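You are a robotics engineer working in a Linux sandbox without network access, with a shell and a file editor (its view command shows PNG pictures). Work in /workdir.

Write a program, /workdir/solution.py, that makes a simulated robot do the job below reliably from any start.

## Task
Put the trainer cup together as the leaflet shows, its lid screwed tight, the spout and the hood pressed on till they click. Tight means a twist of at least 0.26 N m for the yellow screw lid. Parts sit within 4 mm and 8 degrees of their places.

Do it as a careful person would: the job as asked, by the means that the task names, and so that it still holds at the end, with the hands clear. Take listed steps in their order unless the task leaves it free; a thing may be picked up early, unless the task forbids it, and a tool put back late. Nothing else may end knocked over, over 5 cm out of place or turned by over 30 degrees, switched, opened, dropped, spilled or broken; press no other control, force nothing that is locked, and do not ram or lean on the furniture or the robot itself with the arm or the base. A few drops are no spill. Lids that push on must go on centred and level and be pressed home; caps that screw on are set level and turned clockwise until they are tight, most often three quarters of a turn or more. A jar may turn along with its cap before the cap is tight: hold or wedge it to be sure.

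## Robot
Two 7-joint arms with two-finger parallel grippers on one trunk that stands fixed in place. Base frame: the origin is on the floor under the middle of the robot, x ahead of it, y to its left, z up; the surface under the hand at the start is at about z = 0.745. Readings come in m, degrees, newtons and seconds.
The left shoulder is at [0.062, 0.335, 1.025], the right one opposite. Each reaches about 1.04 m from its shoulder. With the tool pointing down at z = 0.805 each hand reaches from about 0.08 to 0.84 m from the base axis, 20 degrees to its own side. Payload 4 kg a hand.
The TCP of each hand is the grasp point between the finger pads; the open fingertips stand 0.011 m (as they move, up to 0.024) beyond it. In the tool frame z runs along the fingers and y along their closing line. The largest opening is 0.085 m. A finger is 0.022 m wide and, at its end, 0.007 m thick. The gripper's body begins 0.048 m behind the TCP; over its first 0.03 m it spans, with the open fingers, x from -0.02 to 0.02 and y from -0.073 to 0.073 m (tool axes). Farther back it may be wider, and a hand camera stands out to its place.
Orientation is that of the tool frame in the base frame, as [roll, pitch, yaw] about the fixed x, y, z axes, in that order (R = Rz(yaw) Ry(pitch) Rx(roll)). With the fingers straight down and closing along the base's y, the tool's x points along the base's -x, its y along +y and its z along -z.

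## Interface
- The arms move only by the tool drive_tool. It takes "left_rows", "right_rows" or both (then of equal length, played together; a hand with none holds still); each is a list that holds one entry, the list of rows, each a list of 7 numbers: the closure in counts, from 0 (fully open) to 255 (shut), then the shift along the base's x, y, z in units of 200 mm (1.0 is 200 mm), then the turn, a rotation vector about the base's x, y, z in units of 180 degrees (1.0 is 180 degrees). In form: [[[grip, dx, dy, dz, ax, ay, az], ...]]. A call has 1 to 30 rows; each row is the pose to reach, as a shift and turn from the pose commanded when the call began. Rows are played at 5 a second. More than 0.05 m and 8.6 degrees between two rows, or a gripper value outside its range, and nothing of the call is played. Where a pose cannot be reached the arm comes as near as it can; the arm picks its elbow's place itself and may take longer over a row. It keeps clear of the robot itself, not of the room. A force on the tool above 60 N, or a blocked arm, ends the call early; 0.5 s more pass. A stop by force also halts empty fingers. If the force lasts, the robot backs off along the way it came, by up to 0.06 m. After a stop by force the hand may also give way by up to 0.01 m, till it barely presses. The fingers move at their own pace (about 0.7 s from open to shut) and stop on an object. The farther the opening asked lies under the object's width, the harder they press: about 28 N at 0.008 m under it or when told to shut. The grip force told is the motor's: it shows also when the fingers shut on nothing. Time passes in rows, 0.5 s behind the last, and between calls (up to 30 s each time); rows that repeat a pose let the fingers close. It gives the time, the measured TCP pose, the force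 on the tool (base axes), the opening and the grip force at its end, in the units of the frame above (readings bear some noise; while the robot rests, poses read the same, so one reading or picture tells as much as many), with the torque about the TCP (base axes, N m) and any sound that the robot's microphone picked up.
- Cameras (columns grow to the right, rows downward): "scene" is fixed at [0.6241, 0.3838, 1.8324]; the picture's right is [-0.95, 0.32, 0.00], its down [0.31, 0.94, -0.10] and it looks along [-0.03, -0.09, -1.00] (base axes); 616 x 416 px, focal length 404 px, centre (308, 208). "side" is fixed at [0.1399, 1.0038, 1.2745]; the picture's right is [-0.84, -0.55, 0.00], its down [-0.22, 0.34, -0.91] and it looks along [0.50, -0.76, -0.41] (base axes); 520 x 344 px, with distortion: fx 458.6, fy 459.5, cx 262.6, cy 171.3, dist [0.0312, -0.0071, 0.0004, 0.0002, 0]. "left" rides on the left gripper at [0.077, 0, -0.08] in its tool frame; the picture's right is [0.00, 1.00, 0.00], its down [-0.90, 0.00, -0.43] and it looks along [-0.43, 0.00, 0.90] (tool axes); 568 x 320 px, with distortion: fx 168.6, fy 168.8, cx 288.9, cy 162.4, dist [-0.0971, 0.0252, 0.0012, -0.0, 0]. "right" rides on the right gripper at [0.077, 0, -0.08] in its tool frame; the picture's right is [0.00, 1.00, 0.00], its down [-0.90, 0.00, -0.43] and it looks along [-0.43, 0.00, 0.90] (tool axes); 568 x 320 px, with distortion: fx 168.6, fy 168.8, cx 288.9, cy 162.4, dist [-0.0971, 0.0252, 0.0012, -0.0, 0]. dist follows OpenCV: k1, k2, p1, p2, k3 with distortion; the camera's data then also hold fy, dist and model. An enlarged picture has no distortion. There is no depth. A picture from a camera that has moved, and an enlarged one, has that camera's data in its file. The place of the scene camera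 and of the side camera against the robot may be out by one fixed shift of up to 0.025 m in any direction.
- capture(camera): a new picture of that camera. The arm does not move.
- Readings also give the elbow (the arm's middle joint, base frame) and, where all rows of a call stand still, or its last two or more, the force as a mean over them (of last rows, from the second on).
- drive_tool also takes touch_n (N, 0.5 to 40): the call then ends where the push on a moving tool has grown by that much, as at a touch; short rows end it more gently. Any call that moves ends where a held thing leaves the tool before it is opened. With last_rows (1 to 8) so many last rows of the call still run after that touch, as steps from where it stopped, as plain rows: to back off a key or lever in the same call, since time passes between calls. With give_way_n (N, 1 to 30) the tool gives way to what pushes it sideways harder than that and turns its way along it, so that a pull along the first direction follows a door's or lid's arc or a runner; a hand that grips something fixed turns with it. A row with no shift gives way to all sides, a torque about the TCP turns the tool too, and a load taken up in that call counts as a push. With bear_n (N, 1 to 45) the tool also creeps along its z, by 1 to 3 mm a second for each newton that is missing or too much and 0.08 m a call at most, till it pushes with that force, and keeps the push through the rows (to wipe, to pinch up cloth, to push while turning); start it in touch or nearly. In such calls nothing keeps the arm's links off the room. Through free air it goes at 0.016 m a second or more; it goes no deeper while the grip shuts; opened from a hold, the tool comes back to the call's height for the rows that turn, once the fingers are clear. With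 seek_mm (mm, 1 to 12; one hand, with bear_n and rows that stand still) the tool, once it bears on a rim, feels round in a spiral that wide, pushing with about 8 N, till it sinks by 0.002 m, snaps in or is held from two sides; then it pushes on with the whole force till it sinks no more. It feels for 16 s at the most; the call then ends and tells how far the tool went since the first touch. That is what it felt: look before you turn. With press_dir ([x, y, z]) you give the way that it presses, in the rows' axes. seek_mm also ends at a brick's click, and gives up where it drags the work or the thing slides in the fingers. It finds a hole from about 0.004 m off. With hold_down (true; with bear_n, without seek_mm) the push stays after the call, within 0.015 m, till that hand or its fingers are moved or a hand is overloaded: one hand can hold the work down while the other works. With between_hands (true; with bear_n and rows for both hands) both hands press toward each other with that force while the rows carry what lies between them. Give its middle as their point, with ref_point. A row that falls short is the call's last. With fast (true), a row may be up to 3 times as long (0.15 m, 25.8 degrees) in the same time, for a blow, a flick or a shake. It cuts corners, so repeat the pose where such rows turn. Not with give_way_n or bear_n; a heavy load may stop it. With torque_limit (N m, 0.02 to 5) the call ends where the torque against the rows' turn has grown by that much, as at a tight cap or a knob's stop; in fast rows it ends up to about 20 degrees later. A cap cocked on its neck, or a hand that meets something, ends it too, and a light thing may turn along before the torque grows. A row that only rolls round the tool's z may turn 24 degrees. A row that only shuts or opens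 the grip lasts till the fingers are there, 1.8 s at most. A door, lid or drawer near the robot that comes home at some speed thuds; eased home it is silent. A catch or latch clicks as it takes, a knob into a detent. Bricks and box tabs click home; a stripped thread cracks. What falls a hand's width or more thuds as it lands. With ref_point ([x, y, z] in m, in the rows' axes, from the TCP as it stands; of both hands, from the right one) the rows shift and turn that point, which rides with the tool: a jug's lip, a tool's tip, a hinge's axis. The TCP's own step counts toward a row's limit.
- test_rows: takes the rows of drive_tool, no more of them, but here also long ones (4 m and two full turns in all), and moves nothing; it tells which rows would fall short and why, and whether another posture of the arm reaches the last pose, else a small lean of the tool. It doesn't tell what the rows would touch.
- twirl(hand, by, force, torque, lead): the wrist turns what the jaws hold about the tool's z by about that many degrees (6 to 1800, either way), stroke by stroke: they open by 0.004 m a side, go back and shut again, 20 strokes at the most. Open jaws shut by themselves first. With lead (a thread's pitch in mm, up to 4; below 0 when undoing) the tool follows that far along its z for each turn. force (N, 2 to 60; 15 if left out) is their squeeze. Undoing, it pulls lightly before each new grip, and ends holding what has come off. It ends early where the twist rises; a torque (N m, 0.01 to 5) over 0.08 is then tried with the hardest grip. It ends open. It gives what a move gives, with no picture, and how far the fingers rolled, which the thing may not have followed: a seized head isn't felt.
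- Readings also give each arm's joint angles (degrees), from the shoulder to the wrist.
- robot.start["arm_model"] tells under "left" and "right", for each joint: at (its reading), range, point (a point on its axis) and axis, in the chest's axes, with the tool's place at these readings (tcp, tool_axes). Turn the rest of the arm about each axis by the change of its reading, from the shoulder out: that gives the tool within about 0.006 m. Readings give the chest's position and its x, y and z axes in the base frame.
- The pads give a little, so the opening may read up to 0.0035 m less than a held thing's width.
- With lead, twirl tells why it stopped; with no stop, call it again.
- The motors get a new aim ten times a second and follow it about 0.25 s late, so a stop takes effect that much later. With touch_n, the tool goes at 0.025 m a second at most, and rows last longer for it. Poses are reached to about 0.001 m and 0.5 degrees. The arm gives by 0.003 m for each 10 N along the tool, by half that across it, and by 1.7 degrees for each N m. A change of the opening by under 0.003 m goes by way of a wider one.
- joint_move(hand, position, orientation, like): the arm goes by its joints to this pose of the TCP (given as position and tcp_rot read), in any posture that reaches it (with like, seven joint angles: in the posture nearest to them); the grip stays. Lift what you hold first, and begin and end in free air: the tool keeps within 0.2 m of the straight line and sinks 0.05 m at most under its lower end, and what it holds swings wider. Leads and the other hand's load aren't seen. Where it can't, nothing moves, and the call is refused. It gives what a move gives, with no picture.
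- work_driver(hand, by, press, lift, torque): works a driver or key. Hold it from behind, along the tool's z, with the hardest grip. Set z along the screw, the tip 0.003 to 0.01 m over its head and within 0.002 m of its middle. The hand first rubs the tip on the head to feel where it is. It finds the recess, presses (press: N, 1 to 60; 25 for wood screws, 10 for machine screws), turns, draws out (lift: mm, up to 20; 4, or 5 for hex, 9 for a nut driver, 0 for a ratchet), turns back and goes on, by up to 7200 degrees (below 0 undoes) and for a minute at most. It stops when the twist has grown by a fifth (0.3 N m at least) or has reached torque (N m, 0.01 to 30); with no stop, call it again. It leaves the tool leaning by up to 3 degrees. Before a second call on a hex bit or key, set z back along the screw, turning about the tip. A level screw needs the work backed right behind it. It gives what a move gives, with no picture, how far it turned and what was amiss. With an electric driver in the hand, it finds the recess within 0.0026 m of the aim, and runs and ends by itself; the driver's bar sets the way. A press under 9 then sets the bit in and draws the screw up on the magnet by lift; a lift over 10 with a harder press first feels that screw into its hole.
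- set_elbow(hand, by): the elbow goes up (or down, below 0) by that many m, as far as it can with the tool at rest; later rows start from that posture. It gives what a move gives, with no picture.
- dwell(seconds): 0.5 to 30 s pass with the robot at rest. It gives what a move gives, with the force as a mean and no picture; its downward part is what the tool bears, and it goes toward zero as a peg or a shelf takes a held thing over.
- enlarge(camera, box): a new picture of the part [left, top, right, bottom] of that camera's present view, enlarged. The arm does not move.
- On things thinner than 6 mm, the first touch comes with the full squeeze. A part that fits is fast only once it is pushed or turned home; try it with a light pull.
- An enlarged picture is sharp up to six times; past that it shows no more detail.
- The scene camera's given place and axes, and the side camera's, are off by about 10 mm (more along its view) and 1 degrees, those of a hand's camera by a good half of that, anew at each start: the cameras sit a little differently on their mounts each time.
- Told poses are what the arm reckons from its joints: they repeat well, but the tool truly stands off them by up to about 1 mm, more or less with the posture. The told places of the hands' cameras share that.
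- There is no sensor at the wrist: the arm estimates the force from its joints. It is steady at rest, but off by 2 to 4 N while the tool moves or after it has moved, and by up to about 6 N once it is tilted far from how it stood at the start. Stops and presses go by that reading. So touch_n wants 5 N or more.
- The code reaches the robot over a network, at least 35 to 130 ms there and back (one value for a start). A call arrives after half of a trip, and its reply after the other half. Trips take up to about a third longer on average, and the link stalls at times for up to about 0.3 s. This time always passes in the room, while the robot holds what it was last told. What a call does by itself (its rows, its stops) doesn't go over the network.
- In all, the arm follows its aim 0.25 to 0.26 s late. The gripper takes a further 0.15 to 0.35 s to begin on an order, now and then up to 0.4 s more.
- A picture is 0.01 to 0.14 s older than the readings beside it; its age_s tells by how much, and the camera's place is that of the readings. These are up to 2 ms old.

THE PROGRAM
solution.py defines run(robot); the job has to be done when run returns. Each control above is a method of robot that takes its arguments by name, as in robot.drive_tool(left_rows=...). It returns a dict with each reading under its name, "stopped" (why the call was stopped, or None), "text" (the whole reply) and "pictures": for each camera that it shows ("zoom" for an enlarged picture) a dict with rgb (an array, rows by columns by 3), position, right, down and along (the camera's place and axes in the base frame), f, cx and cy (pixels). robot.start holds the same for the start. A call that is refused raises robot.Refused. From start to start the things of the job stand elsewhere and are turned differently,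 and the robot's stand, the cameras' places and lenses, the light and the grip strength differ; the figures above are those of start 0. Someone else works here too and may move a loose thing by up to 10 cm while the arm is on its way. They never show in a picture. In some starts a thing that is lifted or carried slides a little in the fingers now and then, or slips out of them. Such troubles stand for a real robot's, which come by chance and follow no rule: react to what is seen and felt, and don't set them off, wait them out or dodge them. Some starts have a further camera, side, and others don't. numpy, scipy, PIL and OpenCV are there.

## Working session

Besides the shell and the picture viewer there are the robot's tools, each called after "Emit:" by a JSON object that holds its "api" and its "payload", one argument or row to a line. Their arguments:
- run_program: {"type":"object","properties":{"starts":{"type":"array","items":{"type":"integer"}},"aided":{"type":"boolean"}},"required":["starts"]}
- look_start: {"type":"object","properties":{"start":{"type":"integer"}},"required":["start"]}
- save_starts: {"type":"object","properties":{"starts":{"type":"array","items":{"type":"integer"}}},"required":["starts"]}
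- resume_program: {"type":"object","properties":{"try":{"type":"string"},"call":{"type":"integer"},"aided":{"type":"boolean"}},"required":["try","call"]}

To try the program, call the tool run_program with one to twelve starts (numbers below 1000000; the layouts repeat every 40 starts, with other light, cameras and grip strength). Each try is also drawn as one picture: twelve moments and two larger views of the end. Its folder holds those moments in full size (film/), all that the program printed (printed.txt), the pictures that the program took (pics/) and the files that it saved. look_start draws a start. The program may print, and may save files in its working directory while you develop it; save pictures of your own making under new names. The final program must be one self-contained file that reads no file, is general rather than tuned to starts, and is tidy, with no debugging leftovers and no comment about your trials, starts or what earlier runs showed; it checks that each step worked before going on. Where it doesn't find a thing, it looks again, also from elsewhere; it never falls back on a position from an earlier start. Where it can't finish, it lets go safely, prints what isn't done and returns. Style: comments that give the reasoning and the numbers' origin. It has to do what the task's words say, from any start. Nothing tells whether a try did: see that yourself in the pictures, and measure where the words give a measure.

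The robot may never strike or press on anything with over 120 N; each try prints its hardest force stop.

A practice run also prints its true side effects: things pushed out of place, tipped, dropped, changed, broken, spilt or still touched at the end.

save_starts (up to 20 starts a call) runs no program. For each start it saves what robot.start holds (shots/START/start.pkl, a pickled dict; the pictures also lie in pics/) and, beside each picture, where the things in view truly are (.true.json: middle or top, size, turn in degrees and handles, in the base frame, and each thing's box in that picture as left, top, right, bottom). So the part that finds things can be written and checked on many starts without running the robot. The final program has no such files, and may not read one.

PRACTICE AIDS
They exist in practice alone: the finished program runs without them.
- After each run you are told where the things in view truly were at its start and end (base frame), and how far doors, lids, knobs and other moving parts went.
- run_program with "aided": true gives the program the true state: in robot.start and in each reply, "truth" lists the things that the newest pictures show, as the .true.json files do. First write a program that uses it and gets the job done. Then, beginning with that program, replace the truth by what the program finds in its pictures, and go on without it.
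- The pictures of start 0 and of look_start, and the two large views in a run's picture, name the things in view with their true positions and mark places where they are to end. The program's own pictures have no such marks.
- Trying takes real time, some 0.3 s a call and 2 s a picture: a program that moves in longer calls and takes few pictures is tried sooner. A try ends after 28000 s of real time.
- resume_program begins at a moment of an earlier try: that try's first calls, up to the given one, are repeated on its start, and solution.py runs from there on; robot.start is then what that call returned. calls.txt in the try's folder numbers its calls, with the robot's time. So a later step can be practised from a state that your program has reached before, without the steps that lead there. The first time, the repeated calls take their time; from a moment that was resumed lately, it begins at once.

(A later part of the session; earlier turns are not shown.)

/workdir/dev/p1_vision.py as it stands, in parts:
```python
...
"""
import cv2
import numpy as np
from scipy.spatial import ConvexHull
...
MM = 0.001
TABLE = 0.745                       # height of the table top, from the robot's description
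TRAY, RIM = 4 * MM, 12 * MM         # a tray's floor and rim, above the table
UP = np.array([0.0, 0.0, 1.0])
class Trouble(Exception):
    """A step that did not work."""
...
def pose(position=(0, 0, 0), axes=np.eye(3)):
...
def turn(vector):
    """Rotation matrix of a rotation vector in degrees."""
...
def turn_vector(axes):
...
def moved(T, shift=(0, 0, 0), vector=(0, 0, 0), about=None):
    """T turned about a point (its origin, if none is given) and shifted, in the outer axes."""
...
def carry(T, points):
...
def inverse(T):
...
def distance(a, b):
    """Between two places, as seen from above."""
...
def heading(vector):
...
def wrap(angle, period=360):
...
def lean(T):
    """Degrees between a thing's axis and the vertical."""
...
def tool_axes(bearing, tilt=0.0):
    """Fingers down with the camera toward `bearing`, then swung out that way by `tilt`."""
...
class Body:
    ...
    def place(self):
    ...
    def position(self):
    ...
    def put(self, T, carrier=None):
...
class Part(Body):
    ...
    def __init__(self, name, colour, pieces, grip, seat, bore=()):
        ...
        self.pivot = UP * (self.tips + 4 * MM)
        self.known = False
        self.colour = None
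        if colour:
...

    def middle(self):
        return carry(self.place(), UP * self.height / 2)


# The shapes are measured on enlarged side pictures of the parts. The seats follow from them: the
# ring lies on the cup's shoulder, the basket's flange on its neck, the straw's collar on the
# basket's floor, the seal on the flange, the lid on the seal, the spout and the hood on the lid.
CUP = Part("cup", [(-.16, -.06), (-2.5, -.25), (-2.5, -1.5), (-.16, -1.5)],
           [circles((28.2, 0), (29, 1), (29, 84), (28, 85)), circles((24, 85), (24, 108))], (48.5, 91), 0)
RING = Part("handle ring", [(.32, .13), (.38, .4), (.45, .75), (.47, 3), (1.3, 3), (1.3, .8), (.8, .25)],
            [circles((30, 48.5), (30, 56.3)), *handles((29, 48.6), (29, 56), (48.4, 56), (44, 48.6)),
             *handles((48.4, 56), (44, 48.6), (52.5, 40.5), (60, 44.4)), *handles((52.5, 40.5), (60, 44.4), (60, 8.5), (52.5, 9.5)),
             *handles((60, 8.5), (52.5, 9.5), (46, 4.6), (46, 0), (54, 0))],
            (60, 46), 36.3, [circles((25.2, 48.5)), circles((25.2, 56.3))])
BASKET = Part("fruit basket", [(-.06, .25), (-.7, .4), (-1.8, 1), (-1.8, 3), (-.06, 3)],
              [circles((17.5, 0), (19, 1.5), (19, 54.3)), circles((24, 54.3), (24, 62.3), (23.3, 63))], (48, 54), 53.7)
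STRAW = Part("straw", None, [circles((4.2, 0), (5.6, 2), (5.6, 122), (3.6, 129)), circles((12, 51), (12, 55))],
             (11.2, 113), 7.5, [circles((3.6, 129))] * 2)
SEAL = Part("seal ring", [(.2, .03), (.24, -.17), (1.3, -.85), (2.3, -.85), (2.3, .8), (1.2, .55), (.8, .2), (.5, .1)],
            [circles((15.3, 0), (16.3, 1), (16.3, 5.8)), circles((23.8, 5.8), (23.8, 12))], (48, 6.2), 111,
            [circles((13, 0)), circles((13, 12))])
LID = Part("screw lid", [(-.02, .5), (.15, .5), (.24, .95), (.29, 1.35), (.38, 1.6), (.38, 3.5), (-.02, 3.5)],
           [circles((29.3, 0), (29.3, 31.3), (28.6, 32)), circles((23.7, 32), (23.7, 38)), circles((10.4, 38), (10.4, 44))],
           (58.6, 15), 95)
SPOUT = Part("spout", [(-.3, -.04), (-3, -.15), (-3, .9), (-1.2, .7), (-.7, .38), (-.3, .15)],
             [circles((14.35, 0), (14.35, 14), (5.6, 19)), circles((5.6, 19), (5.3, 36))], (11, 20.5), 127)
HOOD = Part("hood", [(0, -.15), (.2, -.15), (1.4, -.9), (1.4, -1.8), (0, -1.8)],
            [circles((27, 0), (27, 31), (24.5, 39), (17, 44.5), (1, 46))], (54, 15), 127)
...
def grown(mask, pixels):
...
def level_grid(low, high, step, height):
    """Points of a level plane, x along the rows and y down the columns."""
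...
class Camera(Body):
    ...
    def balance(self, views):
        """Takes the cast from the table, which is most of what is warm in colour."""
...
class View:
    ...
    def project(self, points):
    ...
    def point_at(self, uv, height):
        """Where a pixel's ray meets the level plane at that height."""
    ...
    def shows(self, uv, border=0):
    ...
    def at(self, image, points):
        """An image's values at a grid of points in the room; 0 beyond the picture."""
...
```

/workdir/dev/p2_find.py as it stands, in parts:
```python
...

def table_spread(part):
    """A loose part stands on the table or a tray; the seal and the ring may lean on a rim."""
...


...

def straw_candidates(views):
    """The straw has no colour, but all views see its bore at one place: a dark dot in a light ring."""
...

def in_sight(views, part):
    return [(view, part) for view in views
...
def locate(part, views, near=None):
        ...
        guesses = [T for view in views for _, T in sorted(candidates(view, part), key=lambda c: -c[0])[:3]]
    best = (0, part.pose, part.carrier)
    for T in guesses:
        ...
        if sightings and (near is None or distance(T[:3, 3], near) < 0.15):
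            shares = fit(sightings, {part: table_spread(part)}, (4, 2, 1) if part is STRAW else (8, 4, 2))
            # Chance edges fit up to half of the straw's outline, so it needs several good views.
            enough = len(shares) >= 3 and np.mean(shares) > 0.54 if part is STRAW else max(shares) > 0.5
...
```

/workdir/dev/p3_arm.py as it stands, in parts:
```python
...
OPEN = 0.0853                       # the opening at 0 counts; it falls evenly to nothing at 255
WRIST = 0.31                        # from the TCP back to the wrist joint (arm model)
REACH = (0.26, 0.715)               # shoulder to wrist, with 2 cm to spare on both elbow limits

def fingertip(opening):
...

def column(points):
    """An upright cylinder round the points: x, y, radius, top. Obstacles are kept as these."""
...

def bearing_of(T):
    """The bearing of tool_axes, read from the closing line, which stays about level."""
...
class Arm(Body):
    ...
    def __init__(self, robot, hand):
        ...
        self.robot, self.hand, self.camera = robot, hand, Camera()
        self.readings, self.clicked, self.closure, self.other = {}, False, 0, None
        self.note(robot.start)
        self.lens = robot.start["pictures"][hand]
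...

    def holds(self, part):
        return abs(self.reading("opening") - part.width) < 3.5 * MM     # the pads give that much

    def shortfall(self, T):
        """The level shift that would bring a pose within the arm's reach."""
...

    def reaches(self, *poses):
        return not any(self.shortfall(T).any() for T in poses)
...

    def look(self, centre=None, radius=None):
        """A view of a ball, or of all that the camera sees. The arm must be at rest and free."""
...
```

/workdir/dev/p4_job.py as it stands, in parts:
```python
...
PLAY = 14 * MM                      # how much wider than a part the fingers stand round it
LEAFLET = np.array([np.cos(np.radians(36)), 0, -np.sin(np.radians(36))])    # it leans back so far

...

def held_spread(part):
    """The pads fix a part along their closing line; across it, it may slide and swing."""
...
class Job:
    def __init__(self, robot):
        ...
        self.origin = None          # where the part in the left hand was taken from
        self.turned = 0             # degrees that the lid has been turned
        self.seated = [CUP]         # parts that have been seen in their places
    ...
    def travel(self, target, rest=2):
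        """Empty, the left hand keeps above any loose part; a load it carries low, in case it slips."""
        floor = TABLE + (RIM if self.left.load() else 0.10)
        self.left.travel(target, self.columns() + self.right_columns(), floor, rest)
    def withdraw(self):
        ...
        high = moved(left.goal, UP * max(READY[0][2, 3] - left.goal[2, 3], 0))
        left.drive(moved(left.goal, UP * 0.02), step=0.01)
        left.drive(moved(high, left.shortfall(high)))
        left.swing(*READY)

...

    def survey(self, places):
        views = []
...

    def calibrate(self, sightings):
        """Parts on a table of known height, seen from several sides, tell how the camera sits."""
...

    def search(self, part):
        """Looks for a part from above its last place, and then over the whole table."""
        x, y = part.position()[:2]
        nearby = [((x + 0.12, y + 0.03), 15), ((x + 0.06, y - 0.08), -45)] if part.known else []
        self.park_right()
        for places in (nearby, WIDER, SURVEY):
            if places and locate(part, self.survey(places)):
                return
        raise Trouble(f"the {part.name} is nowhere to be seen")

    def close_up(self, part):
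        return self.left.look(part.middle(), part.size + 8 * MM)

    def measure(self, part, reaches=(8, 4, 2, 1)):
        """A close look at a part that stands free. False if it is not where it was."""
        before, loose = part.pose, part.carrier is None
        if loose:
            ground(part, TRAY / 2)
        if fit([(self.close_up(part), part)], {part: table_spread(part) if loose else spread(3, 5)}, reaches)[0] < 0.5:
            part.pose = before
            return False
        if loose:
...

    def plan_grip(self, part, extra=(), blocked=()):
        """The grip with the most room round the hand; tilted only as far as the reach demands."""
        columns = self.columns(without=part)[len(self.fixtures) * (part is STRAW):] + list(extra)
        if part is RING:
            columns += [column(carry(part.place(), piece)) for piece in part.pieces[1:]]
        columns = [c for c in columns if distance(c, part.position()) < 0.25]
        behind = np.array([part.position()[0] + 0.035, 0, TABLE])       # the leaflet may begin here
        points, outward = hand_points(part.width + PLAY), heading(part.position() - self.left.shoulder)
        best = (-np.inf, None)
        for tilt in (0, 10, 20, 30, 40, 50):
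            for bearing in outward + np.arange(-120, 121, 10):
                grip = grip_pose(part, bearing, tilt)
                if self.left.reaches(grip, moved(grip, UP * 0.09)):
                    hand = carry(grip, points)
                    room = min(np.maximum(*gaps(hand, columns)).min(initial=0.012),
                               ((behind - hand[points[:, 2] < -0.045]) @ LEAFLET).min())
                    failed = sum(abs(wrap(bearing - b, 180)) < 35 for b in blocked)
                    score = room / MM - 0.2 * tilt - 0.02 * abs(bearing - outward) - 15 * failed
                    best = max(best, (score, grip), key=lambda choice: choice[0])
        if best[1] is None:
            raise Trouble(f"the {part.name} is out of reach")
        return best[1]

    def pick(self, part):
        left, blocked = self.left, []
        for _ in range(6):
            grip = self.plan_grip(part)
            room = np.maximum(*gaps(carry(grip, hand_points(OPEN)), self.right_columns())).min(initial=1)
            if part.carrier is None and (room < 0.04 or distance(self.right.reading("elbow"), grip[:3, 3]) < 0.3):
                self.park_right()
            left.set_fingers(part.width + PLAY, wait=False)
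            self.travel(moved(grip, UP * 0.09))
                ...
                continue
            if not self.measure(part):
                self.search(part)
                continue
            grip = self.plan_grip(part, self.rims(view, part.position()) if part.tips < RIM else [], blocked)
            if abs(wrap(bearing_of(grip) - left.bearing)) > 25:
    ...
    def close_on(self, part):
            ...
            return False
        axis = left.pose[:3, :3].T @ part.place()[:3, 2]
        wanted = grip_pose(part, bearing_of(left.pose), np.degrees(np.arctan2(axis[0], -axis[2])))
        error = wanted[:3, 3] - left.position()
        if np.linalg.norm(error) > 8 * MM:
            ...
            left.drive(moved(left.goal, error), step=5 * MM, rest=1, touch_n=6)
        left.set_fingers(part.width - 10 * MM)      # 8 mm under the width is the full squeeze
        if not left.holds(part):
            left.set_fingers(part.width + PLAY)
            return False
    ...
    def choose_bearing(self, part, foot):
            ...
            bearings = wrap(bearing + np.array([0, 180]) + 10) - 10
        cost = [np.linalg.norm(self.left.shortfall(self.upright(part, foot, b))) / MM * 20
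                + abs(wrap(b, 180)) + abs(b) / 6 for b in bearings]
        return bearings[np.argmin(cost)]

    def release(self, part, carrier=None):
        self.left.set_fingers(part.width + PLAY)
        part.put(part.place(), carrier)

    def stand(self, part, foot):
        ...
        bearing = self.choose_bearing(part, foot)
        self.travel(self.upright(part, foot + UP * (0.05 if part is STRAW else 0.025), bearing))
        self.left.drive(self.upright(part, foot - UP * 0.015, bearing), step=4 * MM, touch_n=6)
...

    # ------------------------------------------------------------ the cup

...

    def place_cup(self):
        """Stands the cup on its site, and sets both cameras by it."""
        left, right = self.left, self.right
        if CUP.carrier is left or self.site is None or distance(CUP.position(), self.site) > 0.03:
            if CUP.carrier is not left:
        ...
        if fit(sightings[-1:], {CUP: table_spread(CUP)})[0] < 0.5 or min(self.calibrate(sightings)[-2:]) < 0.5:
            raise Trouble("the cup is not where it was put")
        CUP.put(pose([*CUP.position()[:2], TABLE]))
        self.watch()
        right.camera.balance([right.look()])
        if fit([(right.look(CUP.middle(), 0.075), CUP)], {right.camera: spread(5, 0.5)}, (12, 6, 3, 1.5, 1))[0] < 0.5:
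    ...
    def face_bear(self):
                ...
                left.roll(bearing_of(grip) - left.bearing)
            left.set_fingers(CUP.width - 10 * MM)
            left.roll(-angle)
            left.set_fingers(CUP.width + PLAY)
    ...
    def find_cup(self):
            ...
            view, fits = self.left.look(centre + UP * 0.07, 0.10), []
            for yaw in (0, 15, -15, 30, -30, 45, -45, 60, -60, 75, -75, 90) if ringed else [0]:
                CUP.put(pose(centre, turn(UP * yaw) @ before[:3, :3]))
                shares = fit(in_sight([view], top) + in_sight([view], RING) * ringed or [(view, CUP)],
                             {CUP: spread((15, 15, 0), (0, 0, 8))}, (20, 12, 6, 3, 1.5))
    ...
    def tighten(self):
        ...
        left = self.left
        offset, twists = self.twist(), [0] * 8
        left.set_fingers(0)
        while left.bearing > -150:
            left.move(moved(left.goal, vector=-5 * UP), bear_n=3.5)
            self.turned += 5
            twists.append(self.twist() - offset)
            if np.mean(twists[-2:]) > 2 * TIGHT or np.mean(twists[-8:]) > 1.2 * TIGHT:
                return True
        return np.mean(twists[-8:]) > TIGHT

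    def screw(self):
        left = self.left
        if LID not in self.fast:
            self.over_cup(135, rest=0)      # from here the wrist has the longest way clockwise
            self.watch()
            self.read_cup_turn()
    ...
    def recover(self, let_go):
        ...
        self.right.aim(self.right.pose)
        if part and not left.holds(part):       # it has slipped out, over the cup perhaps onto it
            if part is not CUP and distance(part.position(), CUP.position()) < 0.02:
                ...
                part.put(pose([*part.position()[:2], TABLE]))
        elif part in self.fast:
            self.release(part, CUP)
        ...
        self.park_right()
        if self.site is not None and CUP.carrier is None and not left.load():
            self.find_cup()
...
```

```bash
cd /workdir && python3 - <<'EOF'
def edit(p):
    global s,path
    path=p; s=open(p).read()
def save(): open(path,'w').write(s)
def rep(a,b,n=1):
    global s
    assert s.count(a)==n,(s.count(a),a)
    s=s.replace(a,b)
def between(a,b,new):
    global s
    i=s.index(a); j=s.index(b,i); s=s[:i]+new+s[j:]

edit('dev/p1_vision.py')
rep('[(0, -.15), (.2, -.15), (1.4, -.9), (1.4, -1.8), (0, -1.8)]','[(0, -.15), (.3, -.16), (.5, -.25), (1.4, -.75), (1.4, -1.8), (0, -1.8)]')
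rep('\n\n\n\n# Ways','\n\n\n# Ways')
rep('''        self.known = False
''','''        self.known, self.lost = False, False    # it has been seen; it has gone from where it was
''')
rep('''import cv2
import numpy''','''from itertools import product

import cv2
import numpy''')
rep('''    def middle(self):
        return carry(self.place(), UP * self.height / 2)
''','''    def middle(self):
        return carry(self.place(), UP * self.height / 2)

    def lowest(self):
        return carry(self.place(), self.points)[:, 2].min()

    def fallen(self):
        return lean(self.place()) > 25
''')
save()

edit('dev/p2_find.py')
between('def table_spread','def straw_candidates','''# The lean at which each part lies on its side, from its shape. The seal cannot lie so, but from
# this lean it tips onto its spigot.
LYING = {CUP: 90, RING: 66, BASKET: 85, STRAW: 95, SEAL: 75, LID: 90, SPOUT: 100, HOOD: 90}


def table_spread(part):
    """A loose part stands on the table or a tray; the seal, the ring and a fallen part may lean."""
    if part.fallen():
        return spread((15, 15, 3), (10, 10, 15))
    tilt = {SEAL: 8, RING: 2}.get(part, 0.2)
    return spread((15, 15, 0 if part is STRAW else 3), (tilt, tilt, 15 if part is RING else 0))


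def ground(part, *heights):
    """Brings a loose part's lowest point to a height above the table, or to between two."""
    if part is not STRAW or part.fallen():
        lowest = part.lowest() - TABLE
        part.pose = moved(part.pose, UP * (np.clip(lowest, min(heights), max(heights)) - lowest))


def resting(part, spot, tilt, yaw):
    """The pose of a part that lies with its middle over a spot."""
    axes = turn(UP * yaw) @ turn([tilt, 0, 0])
    foot = np.append(spot[:2] - axes[:2, 2] * part.height / 2, TABLE + TRAY / 2 - (part.points @ axes[2]).min())
    return pose(foot, axes)


def candidates(view, part, tilt):
    """Poses with that lean that best explain the patches of the part's colour."""
    mask = view.mask(part) > 0
    gap = 2 + int(view.f * 0.05) * (part is RING)       # the ring's thin band may not show
    count, labels = cv2.connectedComponents(np.uint8(grown(mask, gap)))
    labels *= mask
    yaws = range(0, 360, 12) if tilt % 180 else range(0, 180, 12) if part is RING else [0]
    found = []
    for label in np.flatnonzero(np.bincount(labels.ravel(), minlength=count)[1:] > 25) + 1:
        patch, overlaps = labels == label, []
        spot = view.point_at(np.argwhere(patch).mean(0)[::-1], TABLE + part.height / 2)
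        for yaw in yaws:
            T = resting(part, spot, tilt, yaw)
            for _ in range(3):
                shape = view.silhouette(part, T)
                if not 0.3 < patch.sum() / max(shape.sum(), 1) < 2:
                    break
                T = moved(T, spot - view.point_at(np.argwhere(shape).mean(0)[::-1], spot[2]))
            else:
                overlaps.append(((shape & patch).sum() / (shape | patch).sum(), yaw, T))
        found += sorted(overlaps)[-3 if tilt % 180 else -1:]
    return [T for overlap, _, T in sorted(found, key=lambda choice: -choice[0])[:3] if overlap > 0.35]


''')
rep('def straw_candidates(views):','def standing_straws(views):')
between('def in_sight','    best = (0, part.pose, part.carrier)','''def lying_straws(view):
    """On its side the straw is a bar 11 mm wide, with more blue in it than the wood or tray beside it."""
    grid = level_grid((0.1, -0.3), (0.95, 0.9), 2 * MM, TABLE + 9 * MM)
    blue = np.where(view.shows(view.project(grid)), view.at(np.log(view.rgb[..., 2] + 8), grid), 9).astype(np.float32)
    bars, offsets = [], np.mgrid[-30:31, -30:31][::-1].T.swapaxes(0, 1) * 2
    for yaw in range(0, 180, 5):
        across, along = np.moveaxis(offsets @ turn(UP * yaw)[:2, :2], -1, 0)
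        strips = [np.float32((np.abs(along) < 55) & (np.abs(across - aside) < 3)) for aside in (0, 10, -10)]
        middle, *sides = [cv2.filter2D(blue, -1, strip / strip.sum()) for strip in strips]
        bars.append(middle - np.maximum(*sides) - (cv2.dilate(blue, np.ones((15, 15))) > 8))
    score, yaws, found = np.max(bars, 0), 5 * np.argmax(bars, 0), []
    for _ in range(3):
        row, column = np.unravel_index(score.argmax(), score.shape)
        found += [resting(STRAW, grid[row, column], LYING[STRAW], yaws[row, column] + end) for end in (0, 180)]
        cv2.circle(score, (int(column), int(row)), 20, -9, -1)
    return found


def in_sight(views, part):
    return [(view, part) for view in views
            if view.shows(view.project(part.middle()), 5) and len(view.outline(part)[0]) >= 15]


def locate(part, views, near=None, any_way=False):
    """Finds a loose part, upright or any way up, and within 15 cm of `near` if that is given.

    The leaflet's drawings have the parts' colours too, but neither their outlines nor, taken
    to stand on the table, the same place in different views.
    """
    if part is STRAW:
        guesses = standing_straws(views) + [T for view in views if any_way for T in lying_straws(view)]
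    else:
        tilts = (0, LYING[part], 180) if any_way else (0,)
        guesses = [T for view in views for tilt in tilts for T in candidates(view, part, tilt)]
''')
rep('''            shares = fit(sightings, {part: table_spread(part)}, (4, 2, 1) if part is STRAW else (8, 4, 2))
''','''            reaches = (12, 8, 4, 2, 1) if part.fallen() else (4, 2, 1) if part is STRAW else (8, 4, 2)
            shares = fit(sightings, {part: table_spread(part)}, reaches)
''')
save()

edit('dev/p3_arm.py')
rep('''WRIST = 0.31                        # from the TCP back to the wrist joint (arm model)
''','''UPPER, FORE, WRIST = 0.421, 0.314, 0.31     # shoulder to elbow, to wrist, to TCP (arm model)
''')
rep('''def column(points):''','''def column(points):''')
rep('''def bearing_of(T):''','''def room(points, columns, most):
    """How far the points stay from the columns, up to `most`; below 0 if they are inside one."""
    return np.maximum(*gaps(points, columns)).min(initial=most)


def bearing_of(T):''')
rep('''        self.readings, self.clicked, self.closure, self.other = {}, False, 0, None
''','''        self.readings, self.clicked, self.other = {}, False, None
        self.closure, self.width = 0, 0             # what the fingers were told, and what they shut on
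''')
between('    def holds(self, part):','    def shortfall','''    def grasp(self, width):
        self.width = width
        self.set_fingers(width - 10 * MM)           # 8 mm under the width is the full squeeze
        return self.holds()

    def holds(self):
        return abs(self.reading("opening") - self.width) < 3.5 * MM     # the pads give that much

''')
between('    def reaches(self, *poses):','    def look(','''    def bend(self, T):
        """The wrist's angle at a pose, with the elbow up. The joint ends at 117 degrees."""
        arm = carry(T, -WRIST * UP) - self.shoulder
        span = np.clip(np.linalg.norm(arm), *REACH)
        dip = np.arccos((span ** 2 + FORE ** 2 - UPPER ** 2) / (2 * span * FORE)) - np.arctan2(arm[2], np.hypot(*arm[:2]))
        forearm = turn(UP * heading(arm)) @ (np.cos(dip), 0, -np.sin(dip))
        return np.degrees(np.arccos(np.clip(forearm @ T[:3, 2], -1, 1)))

    def reaches(self, *poses):
        return not any(self.shortfall(T).any() or self.bend(T) > 108 for T in poses)

    def route(self, target, columns, floor, bow=0):
        """Poses to the target, bowed out sideways, with the hand and its load above the floor and the columns."""
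        load = self.load()
        points = np.vstack([hand_points(max(self.reading("opening"), self.asked()))]
                           + [carry(part.pose, part.points[::3]) for part in [load] if part])
        middle = -10 if self.hand == "left" else 50     # of the bearings that the last joint allows
        swing = middle + wrap(bearing_of(target) - middle) - self.bearing
        shift = (target - self.goal)[:3, 3]
        length = distance(shift, (0, 0))
        tip = turn_vector(turn([0, 0, -swing]) @ target[:3, :3] @ self.goal[:3, :3].T)
        step, margin, slope = (0.018, 0.012, 2) if load else (0.04, 0.02, 1)
        count = int(np.ceil(max(length / step, np.hypot(swing, np.linalg.norm(tip)) / 8, 1)))
        way, heights = [], []
        for t in np.linspace(0, 1, count + 1):
            aside = np.cross(UP, shift) * bow * np.sin(np.pi * t)
            T = moved(moved(self.goal, shift * t + aside, tip * t), vector=UP * swing * t)
            way.append(moved(T, self.shortfall(T)))
            beside, above = gaps(carry(way[-1], points), columns)
            lowest = min(carry(T, points)[:, 2].min() - floor, above[beside < margin + 0.01].min(initial=1))
            heights.append(T[2, 3] + margin - lowest)
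        heights[0], heights[-1] = max(heights[0], self.goal[2, 3]), max(heights[-1], target[2, 3])
        if not load:                                    # an empty hand rises and sinks only once
            heights = np.minimum(np.maximum.accumulate(heights), np.maximum.accumulate(heights[::-1])[::-1])
        run = np.linspace(0, length, count + 1)
        heights = (heights - slope * np.abs(run - run[:, None])).max(1)
        way = [moved(T, UP * (height - T[2, 3])) for T, height in zip(way, heights)]
        return [moved(T, self.shortfall(T)) for T in way + [target]]

    def travel(self, target, columns, floor, rest=2):
        """A load goes slowly, low, and round things rather than over them, so that a slip does little harm."""
        def risk(way):
            x, y, z = np.transpose([T[:3, 3] for T in way])
            over_edge = x.min() < min(x[0], x[-1]) - 0.01
            return np.hypot(np.diff(x), np.diff(y)) @ (z[1:] - z.min() + 0.04) + over_edge
        if self.load():
            ways = [self.route(target, columns, floor, bow) for bow in np.linspace(-0.4, 0.4, 9)]
            self.move(*min(ways, key=risk), step=0.024, rest=rest)
        else:
            self.move(*self.route(target, columns, floor), rest=rest)

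''')
save()

edit('dev/p4_job.py')
rep('''LEAFLET = np''','''# Where a fallen part is held, and its width there (x, z and width in mm): the ring by a handle.
SIDE_GRIP = {CUP: (0, 70, 58), RING: (56.3, 25, 7.5), BASKET: (0, 28, 38), STRAW: (0, 117, 11.2),
             SEAL: (0, 7.5, 47.6), LID: (0, 16, 58.6), SPOUT: (0, 7, 28.7), HOOD: (0, 17, 54)}
LEAFLET = np''')
rep('''def held_spread(part):''','''def slant_of(T):
    """The tilt that the tool needs to hold a part upright, given the part's pose in the tool."""
    return np.degrees(np.arctan2(T[0, 2], -T[2, 2]))


def best_rest(part, slant):
    """The least lean at which a part held so can be put down, and the tool's tilt for it.

    Beyond 75 degrees the wrist would meet the table, and below -30 the camera.
    """
    rests = [(rest, slant - np.sign(slant) * rest) for rest in (0, LYING[part], 180)]
    return next((rest for rest in rests if -32 < rest[1] < 77), (360, 0))


def held_spread(part):''')
rep('''        self.turned = 0 ''','''        self.turning = False        # whether that part has fallen and is being turned over
        self.turned = 0 ''')
rep('''        """Empty, the left hand keeps above any loose part; a load it carries low, in case it slips."""
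''','''        """Empty, the left hand keeps above any loose part, seen or not."""
''')
rep('''        left.drive(moved(left.goal, UP * 0.02), step=0.01)
        left.drive(moved(high, left.shortfall(high)))
''','''        left.drive(moved(left.goal, UP * 0.02), step=0.01)
        left.drive(moved(high, left.shortfall(high)))
''')
between('    def survey(self, places):','    def calibrate','''    def overlook(self, place, bearing):
        axes = tool_axes(bearing, 8)
        lens = min(place[0], 0.72), place[1], TABLE + 0.39      # farther out stands the leaflet
        self.travel(pose(lens - axes @ self.left.mount[:3, 3], axes), rest=3)

    def survey(self, places):
        views = []
        for (x, y), bearing in places:
            self.overlook((x, y), bearing)
            views += [self.left.look(), self.left.look(np.array([x - 0.03, y, TABLE]), 0.22)]
        return views

''')
between('    def search(self, part):','    def close_up','''    def search(self, part):
        """Looks for a part from above its last place, and then over the whole table."""
        x, y = part.position()[:2]
        nearby = [((x + 0.12, y + 0.03), 15), ((x + 0.06, y - 0.08), -45)] if part.known else []
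        part.lost = True
        self.park_right()
        for places in (nearby, WIDER, SURVEY):
            if places and locate(part, self.survey(places), any_way=True) and self.examine(part):
                part.lost = False
                return
        raise Trouble(f"the {part.name} is nowhere to be seen")

    def examine(self, part):
        """Enlarged views from all round tell just how a part lies."""
        views, middle = [], part.middle()
        for bearing in (-120, -40, 40, 120):
            self.overlook(middle + turn(UP * bearing) @ (0.13, 0, 0), bearing)
            views.append(self.left.look(middle, part.size + 0.03))
        return locate(part, views, near=middle, any_way=True)

''')
between('    def plan_grip(','    def pick(','''    def plan_grip(self, part, extra=(), blocked=()):
        """The grip with the most room round the hand; tilted only as far as reach and room demand."""
        columns = self.columns(without=part)[len(self.fixtures) * (part is STRAW):] + list(extra)
        if part is RING:
            columns += [column(carry(part.place(), piece)) for piece in part.pieces[1:]]
        columns = [c for c in columns if distance(c, part.position()) < 0.25]
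        behind = np.array([max(part.position()[0] + 0.035, 0.65), 0, TABLE])    # the leaflet may begin here
        points, outward = hand_points(part.width + PLAY), heading(part.position() - self.left.shoulder)
        best = (-np.inf, None)
        for tilt, aside in product(range(-30, 51, 10), range(-170, 181, 10)):
            grip = grip_pose(part, outward + aside, tilt)
            if self.left.reaches(grip, moved(grip, UP * 0.09)):
                hand = carry(grip, points)
                free = min(room(hand, columns, 0.012), ((behind - hand[points[:, 2] < -0.045]) @ LEAFLET).min())
                failed = sum(abs(wrap(outward + aside - bearing, 180)) < 35 for bearing in blocked)
                score = free / MM - max(0.2 * tilt, -0.5 * tilt) - 0.02 * abs(aside) - 5 * (abs(aside) > 120) - 15 * failed
                best = max(best, (score, grip), key=lambda choice: choice[0])
        if best[1] is None:
            raise Trouble(f"the {part.name} is out of reach")
        return best[1]

''')
rep('''        for _ in range(6):
            grip = self.plan_grip(part)
            room = np.maximum(*gaps(carry(grip, hand_points(OPEN)), self.right_columns())).min(initial=1)
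            if part.carrier is None and (room < 0.04 or distance(self.right.reading("elbow"), grip[:3, 3]) < 0.3):
                self.park_right()
''','''        for _ in range(8):
            if part.lost:
                self.search(part)
            if part.fallen():
                if self.turn_over(part):
                    return
                continue
            grip = self.plan_grip(part)
            crowded = room(carry(grip, hand_points(OPEN)), self.right_columns(), 1) < 0.04
            if part.carrier is None and (crowded or distance(self.right.reading("elbow"), grip[:3, 3]) < 0.3):
                self.park_right()
''')
rep('''            if not self.measure(part):
                self.search(part)
                continue
''','''            if not self.measure(part):
                part.lost = True
                continue
''')
rep('''        axis = left.pose[:3, :3].T @ part.place()[:3, 2]
        wanted = grip_pose(part, bearing_of(left.pose), np.degrees(np.arctan2(axis[0], -axis[2])))
''','''        wanted = grip_pose(part, bearing_of(left.pose), slant_of(inverse(left.pose) @ part.place()))
''')
rep('''        left.set_fingers(part.width - 10 * MM)      # 8 mm under the width is the full squeeze
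        if not left.holds(part):
''','''        if not left.grasp(part.width):
''')
rep('''        cost = [np.linalg.norm(self.left.shortfall(self.upright(part, foot, b))) / MM * 20
                + abs(wrap(b, 180)) + abs(b) / 6 for b in bearings]
''','''        poses = [self.upright(part, foot, bearing) for bearing in bearings]
        cost = [20 * (np.linalg.norm(self.left.shortfall(T)) / MM + max(self.left.bend(T) - 100, 0))
                + abs(wrap(bearing, 180)) + abs(bearing) / 6 for bearing, T in zip(bearings, poses)]
''')
rep('''        self.left.set_fingers(part.width + PLAY)
        part.put(part.place(), carrier)
''','''        self.left.set_fingers(self.left.width + PLAY)
        part.put(part.place(), carrier)
''')
rep('''(0.05 if part is STRAW else 0.025), bearing))''','''(0.05 if part is STRAW else 0.024), bearing))''')
between('    # ------------------------------------------------------------ the cup','    def place_cup','''    def bare_wood(self, low, high):
        """A grid on the table, and how far the bare wood reaches round each of its points."""
        grid = level_grid(low, high, 4 * MM, TABLE)
        wood = np.any([view.at(view.wood(), grid) > 0.5 for view in self.views], 0)
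        wood = cv2.morphologyEx(np.uint8(wood), cv2.MORPH_CLOSE, np.ones((3, 3)))
        return grid, cv2.distanceTransform(np.pad(wood, 1), cv2.DIST_L2, 5)[1:-1, 1:-1] * 4 * MM

    # ------------------------------------------------------------ righting a fallen part

    def plan_side_grip(self, part):
        """The TCP's pose in a fallen part's frame: with room, and turning it as far up as can be."""
        x, z, width = np.multiply(SIDE_GRIP[part], MM)
        columns = [c for c in self.columns(without=part) if distance(c, part.position()) < 0.35]
        points, shut, floor = hand_points(width + PLAY), hand_points(width), part.lowest() + 0.5 * MM
        rolls, sides = ((90, -90), (x, -x)) if part is RING else (range(0, 360, 10), (0,))
        slants = (-120, -105, -90, -75, -60, 60, 75, 90, 105, 120, 135, 150, 165, 180)
        # Where on the pads it is held (mm along the tool's x, and from their end): flat things near a corner.
        holds = (0, 8), (0, 4), (7, 3.5), (-7, 3.5)
        best = (-np.inf, None)
        for side, roll, slant, (across, depth) in product(sides, rolls, slants, holds):
            axes = tool_axes(roll, slant)
            grip = pose((side, 0, z) - axes @ (across * MM, 0, fingertip(width) - depth * MM), axes)
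            T = part.place() @ grip
            before = T @ pose(-0.09 * UP)
            if T[2, 2] < -0.5 and carry(T, shut)[:, 2].min() > floor and self.left.reaches(T, before):
                free = room(np.vstack([carry(T, points), carry(before, points)]), columns, 0.012)
                rest, tilt = best_rest(part, slant)
                score = free / MM + depth - rest / 10 - abs(tilt) / 10 - 30 * abs(T[2, 1])
                best = max(best, (score, grip), key=lambda choice: choice[0])
        if best[1] is None:
            raise Trouble(f"the fallen {part.name} is out of reach")
        return best[1]

    def turn_over(self, part):
        """Takes a fallen part from its side and puts it down further up. True if it is kept in the hand."""
        left, width = self.left, SIDE_GRIP[part][2] * MM
        grip = self.plan_side_grip(part)
        left.set_fingers(width + PLAY, wait=False)
        self.travel(part.place() @ grip @ pose(-0.09 * UP), rest=3)
        part.lost = True
        if fit([(self.close_up(part), part)], {part: spread((8, 8, 0), (0, 0, 8))})[0] < 0.4:
            return False
        left.aim(left.pose)
        left.move(part.place() @ grip @ pose(-0.05 * UP), step=0.02)
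        left.drive(part.place() @ grip, step=5 * MM, rest=2, touch_n=6)
        if not left.grasp(width):
            left.set_fingers(width + PLAY)
            left.move(left.goal @ pose(-0.05 * UP), step=0.02)
            return False
        part.put(part.place(), left)
        part.lost, self.turning = False, True
        left.move(moved(left.goal, UP * 0.02), step=0.012)
        if part is STRAW and best_rest(part, slant_of(part.pose))[0] == 0:      # it cannot stand by itself
            self.turning = False
            return True
        self.set_down(part)
        return False

    def choose_spot(self, part):
        """The hand's pose that rests the held part on bare wood, where it is easy to take again."""
        left, columns = self.left, self.columns()
        tilt = best_rest(part, slant_of(part.pose))[1]
        points = np.vstack([hand_points(left.width + PLAY), carry(part.pose, part.points[::3])])
        grid, bare = (values[::7, ::7] for values in self.bare_wood((0.1, -0.25), (0.75, 0.9)))
        best = (-np.inf, None)
        for spot, wood in zip(grid[bare > 0.03], bare[bare > 0.03]):
            for bearing in range(-120, 121, 20) if 0.36 < distance(spot, left.shoulder) < 0.54 else ():
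                T = pose(axes=tool_axes(bearing, tilt))
                T = moved(T, spot - carry(T @ part.pose, UP * part.height / 2))
                T = moved(T, UP * (TABLE - carry(T, points)[:, 2].min()))
                if left.reaches(T, moved(T, UP * 0.03)) and carry(T, points)[:, 0].max() < 0.68:
                    score = (3 * room(carry(T, points), columns, 0.03) + room(spot[None], columns, 0.1)
                             + min(wood, 0.08) - 0.1 * distance(spot, part.position()))
                    best = max(best, (score, T), key=lambda choice: choice[0])
        if best[1] is None:
            raise Trouble(f"there is no free place for the {part.name}")
        return best[1]

    def set_down(self, part):
        left, T = self.left, self.choose_spot(part)
        self.travel(moved(T, UP * 0.024))
        left.drive(moved(T, -UP * MM), step=4 * MM, rest=1, touch_n=6)
        self.release(part)
        part.lost, self.turning = True, False
        left.move(left.goal @ pose(-0.05 * UP), step=0.015)
        self.withdraw()

    # ------------------------------------------------------------ the cup

    def choose_site(self):
        """Bare wood near the robot, with room for the right hand to come in from the right."""
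        grid, free = self.bare_wood((0.10, -0.05), (0.65, 0.50))
        for x, y, radius, _ in self.columns(without=CUP):
            free = np.minimum(free, np.hypot(grid[..., 0] - x, np.minimum(grid[..., 1] - y, 0)) - radius)
        x, y = grid[..., 0], grid[..., 1]
        score = np.minimum(free, 0.12) - 0.1 * np.abs(y - 0.21)
        score[(x < 0.275) | (x > 0.48) | (y < 0.15) | (y > 0.28)] = -1      # where both arms work well
        best = np.unravel_index(score.argmax(), score.shape)
        if free[best] < 0.045:
            raise Trouble("there is no free place for the cup")
        return grid[best]

''')
rep('if CUP.carrier is left or self.site is None or distance','if CUP.carrier is left or CUP.lost or self.site is None or distance')
rep('''            raise Trouble("the cup is not where it was put")''','''            CUP.lost = True
            raise Trouble("the cup is not where it was put")''')
rep('right.camera.balance([right.look()])','right.camera.balance([right.look(CUP.position(), 0.06)])')
rep('''            left.set_fingers(CUP.width - 10 * MM)
''','''            left.grasp(CUP.width)
''')
between('            for yaw in (0, 15, -15, 30','                shares = fit(in_sight([view], top)','''            yaws = sorted(range(-75, 91, 15), key=abs) if ringed else [0]
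            for guess in [before] + [pose(centre, turn(UP * yaw) @ before[:3, :3]) for yaw in yaws]:
                CUP.put(guess)
''')
rep('''        if not left.holds(part):
            raise Trouble(f"the {part.name} has left the fingers")''','''        if not left.holds():
            raise Trouble(f"the {part.name} has left the fingers")''')
between('        offset, twists = self.twist(), [0] * 8','    def screw','''        left.set_fingers(0)
        slack, twists = [self.twist()], [0] * 8
        while left.bearing > -150:
            left.move(moved(left.goal, vector=-5 * UP), bear_n=3.5)
            self.turned += 5
            if self.turned < TURNS:
                slack.append(self.twist())
                continue
            twists.append(self.twist() - np.mean(slack))
            if np.mean(twists[-2:]) > 2 * TIGHT or np.mean(twists[-8:]) > 1.2 * TIGHT:
                return True
        return np.mean(twists[-8:]) > TIGHT - 0.05      # the offset is known no better

''')
between('        if part and not left.holds(part):','        elif part in self.fast:','''        if part and not left.holds():           # it has slipped out, over the cup perhaps onto it
            if part is not CUP and distance(part.position(), CUP.position()) < 0.02:
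                part.put(pose(self.seat(part)), CUP)
            else:
                part.put(pose([*part.position()[:2], TABLE]))
                part.lost = True
            self.turning = False
        elif part and self.turning:
            self.withdraw()
            self.set_down(part)
''')
rep('if self.site is not None and CUP.carrier is None and not left.load():','if self.site is not None and not CUP.lost and not left.load():')
save()
EOF
dev/build.sh; grep -n "holds(" dev/p4_job.py
```

```text
1665 ../solution.py
573:        if not left.holds():
707:        if part and not left.holds():           # it has slipped out, over the cup perhaps onto it
```

```bash
cd /workdir && ls && ls dev && wc -l dev/*.py solution.py && cat dev/build.sh
```

```text
__pycache__
dev
dev_bak_1730
pics
runs
shots
solution.py
start0
__pycache__
a.png
b.png
build.sh
col.py
dims.py
exp.py
exp_lid.py
kin.py
lib0.py
old_vision.py
p1_vision.py
p2_find.py
p3_arm.py
p4_job.py
rect.png
rect.py
t_bear.py
t_bench.py
t_col.py
t_edge.py
t_find.py
t_gate.py
t_lid.py
t_loose.py
t_ring.py
t_shape.py
t_slide.py
t_straw.py
t_straw2.py
t_straw3.py
t_straw4.py
tab.py
tools.py
trace.py
v_blue_trainer_cup_side.png
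v_blue_trainer_cup_under.png
v_green_fruit_basket_side.png
v_green_fruit_basket_under.png
v_orange_handle_ring_side.png
v_orange_handle_ring_under.png
v_pink_seal_ring_side.png
v_pink_seal_ring_under.png
v_purple_hood_side.png
v_purple_hood_under.png
v_teal_spout_side.png
v_teal_spout_under.png
v_white_inner_straw_side.png
v_white_inner_straw_under.png
v_yellow_screw_lid_side.png
v_yellow_screw_lid_under.png
    23 dev/col.py
    29 dev/dims.py
    37 dev/exp.py
    15 dev/exp_lid.py
    24 dev/kin.py
    59 dev/lib0.py
   282 dev/old_vision.py
   444 dev/p1_vision.py
   122 dev/p2_find.py
   246 dev/p3_arm.py
   763 dev/p4_job.py
    22 dev/rect.py
    19 dev/t_bear.py
    53 dev/t_bench.py
    47 dev/t_col.py
    35 dev/t_edge.py
    24 dev/t_find.py
    28 dev/t_gate.py
    10 dev/t_lid.py
    24 dev/t_loose.py
    29 dev/t_ring.py
    26 dev/t_shape.py
    27 dev/t_slide.py
    29 dev/t_straw.py
    23 dev/t_straw2.py
    27 dev/t_straw3.py
    29 dev/t_straw4.py
    14 dev/tab.py
    17 dev/tools.py
    90 dev/trace.py
  1665 solution.py
  4282 total
#!/bin/bash
cd /workdir/dev
if [ "$1" = final ]; then cat p1_vision.py p2_find.py p3_arm.py p4_job.py > ../solution.py
else cat p1_vision.py p2_find.py p3_arm.py p4_job.py trace.py > ../solution.py; fi
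python3 -m py_compile ../solution.py && wc -l ../solution.py
```

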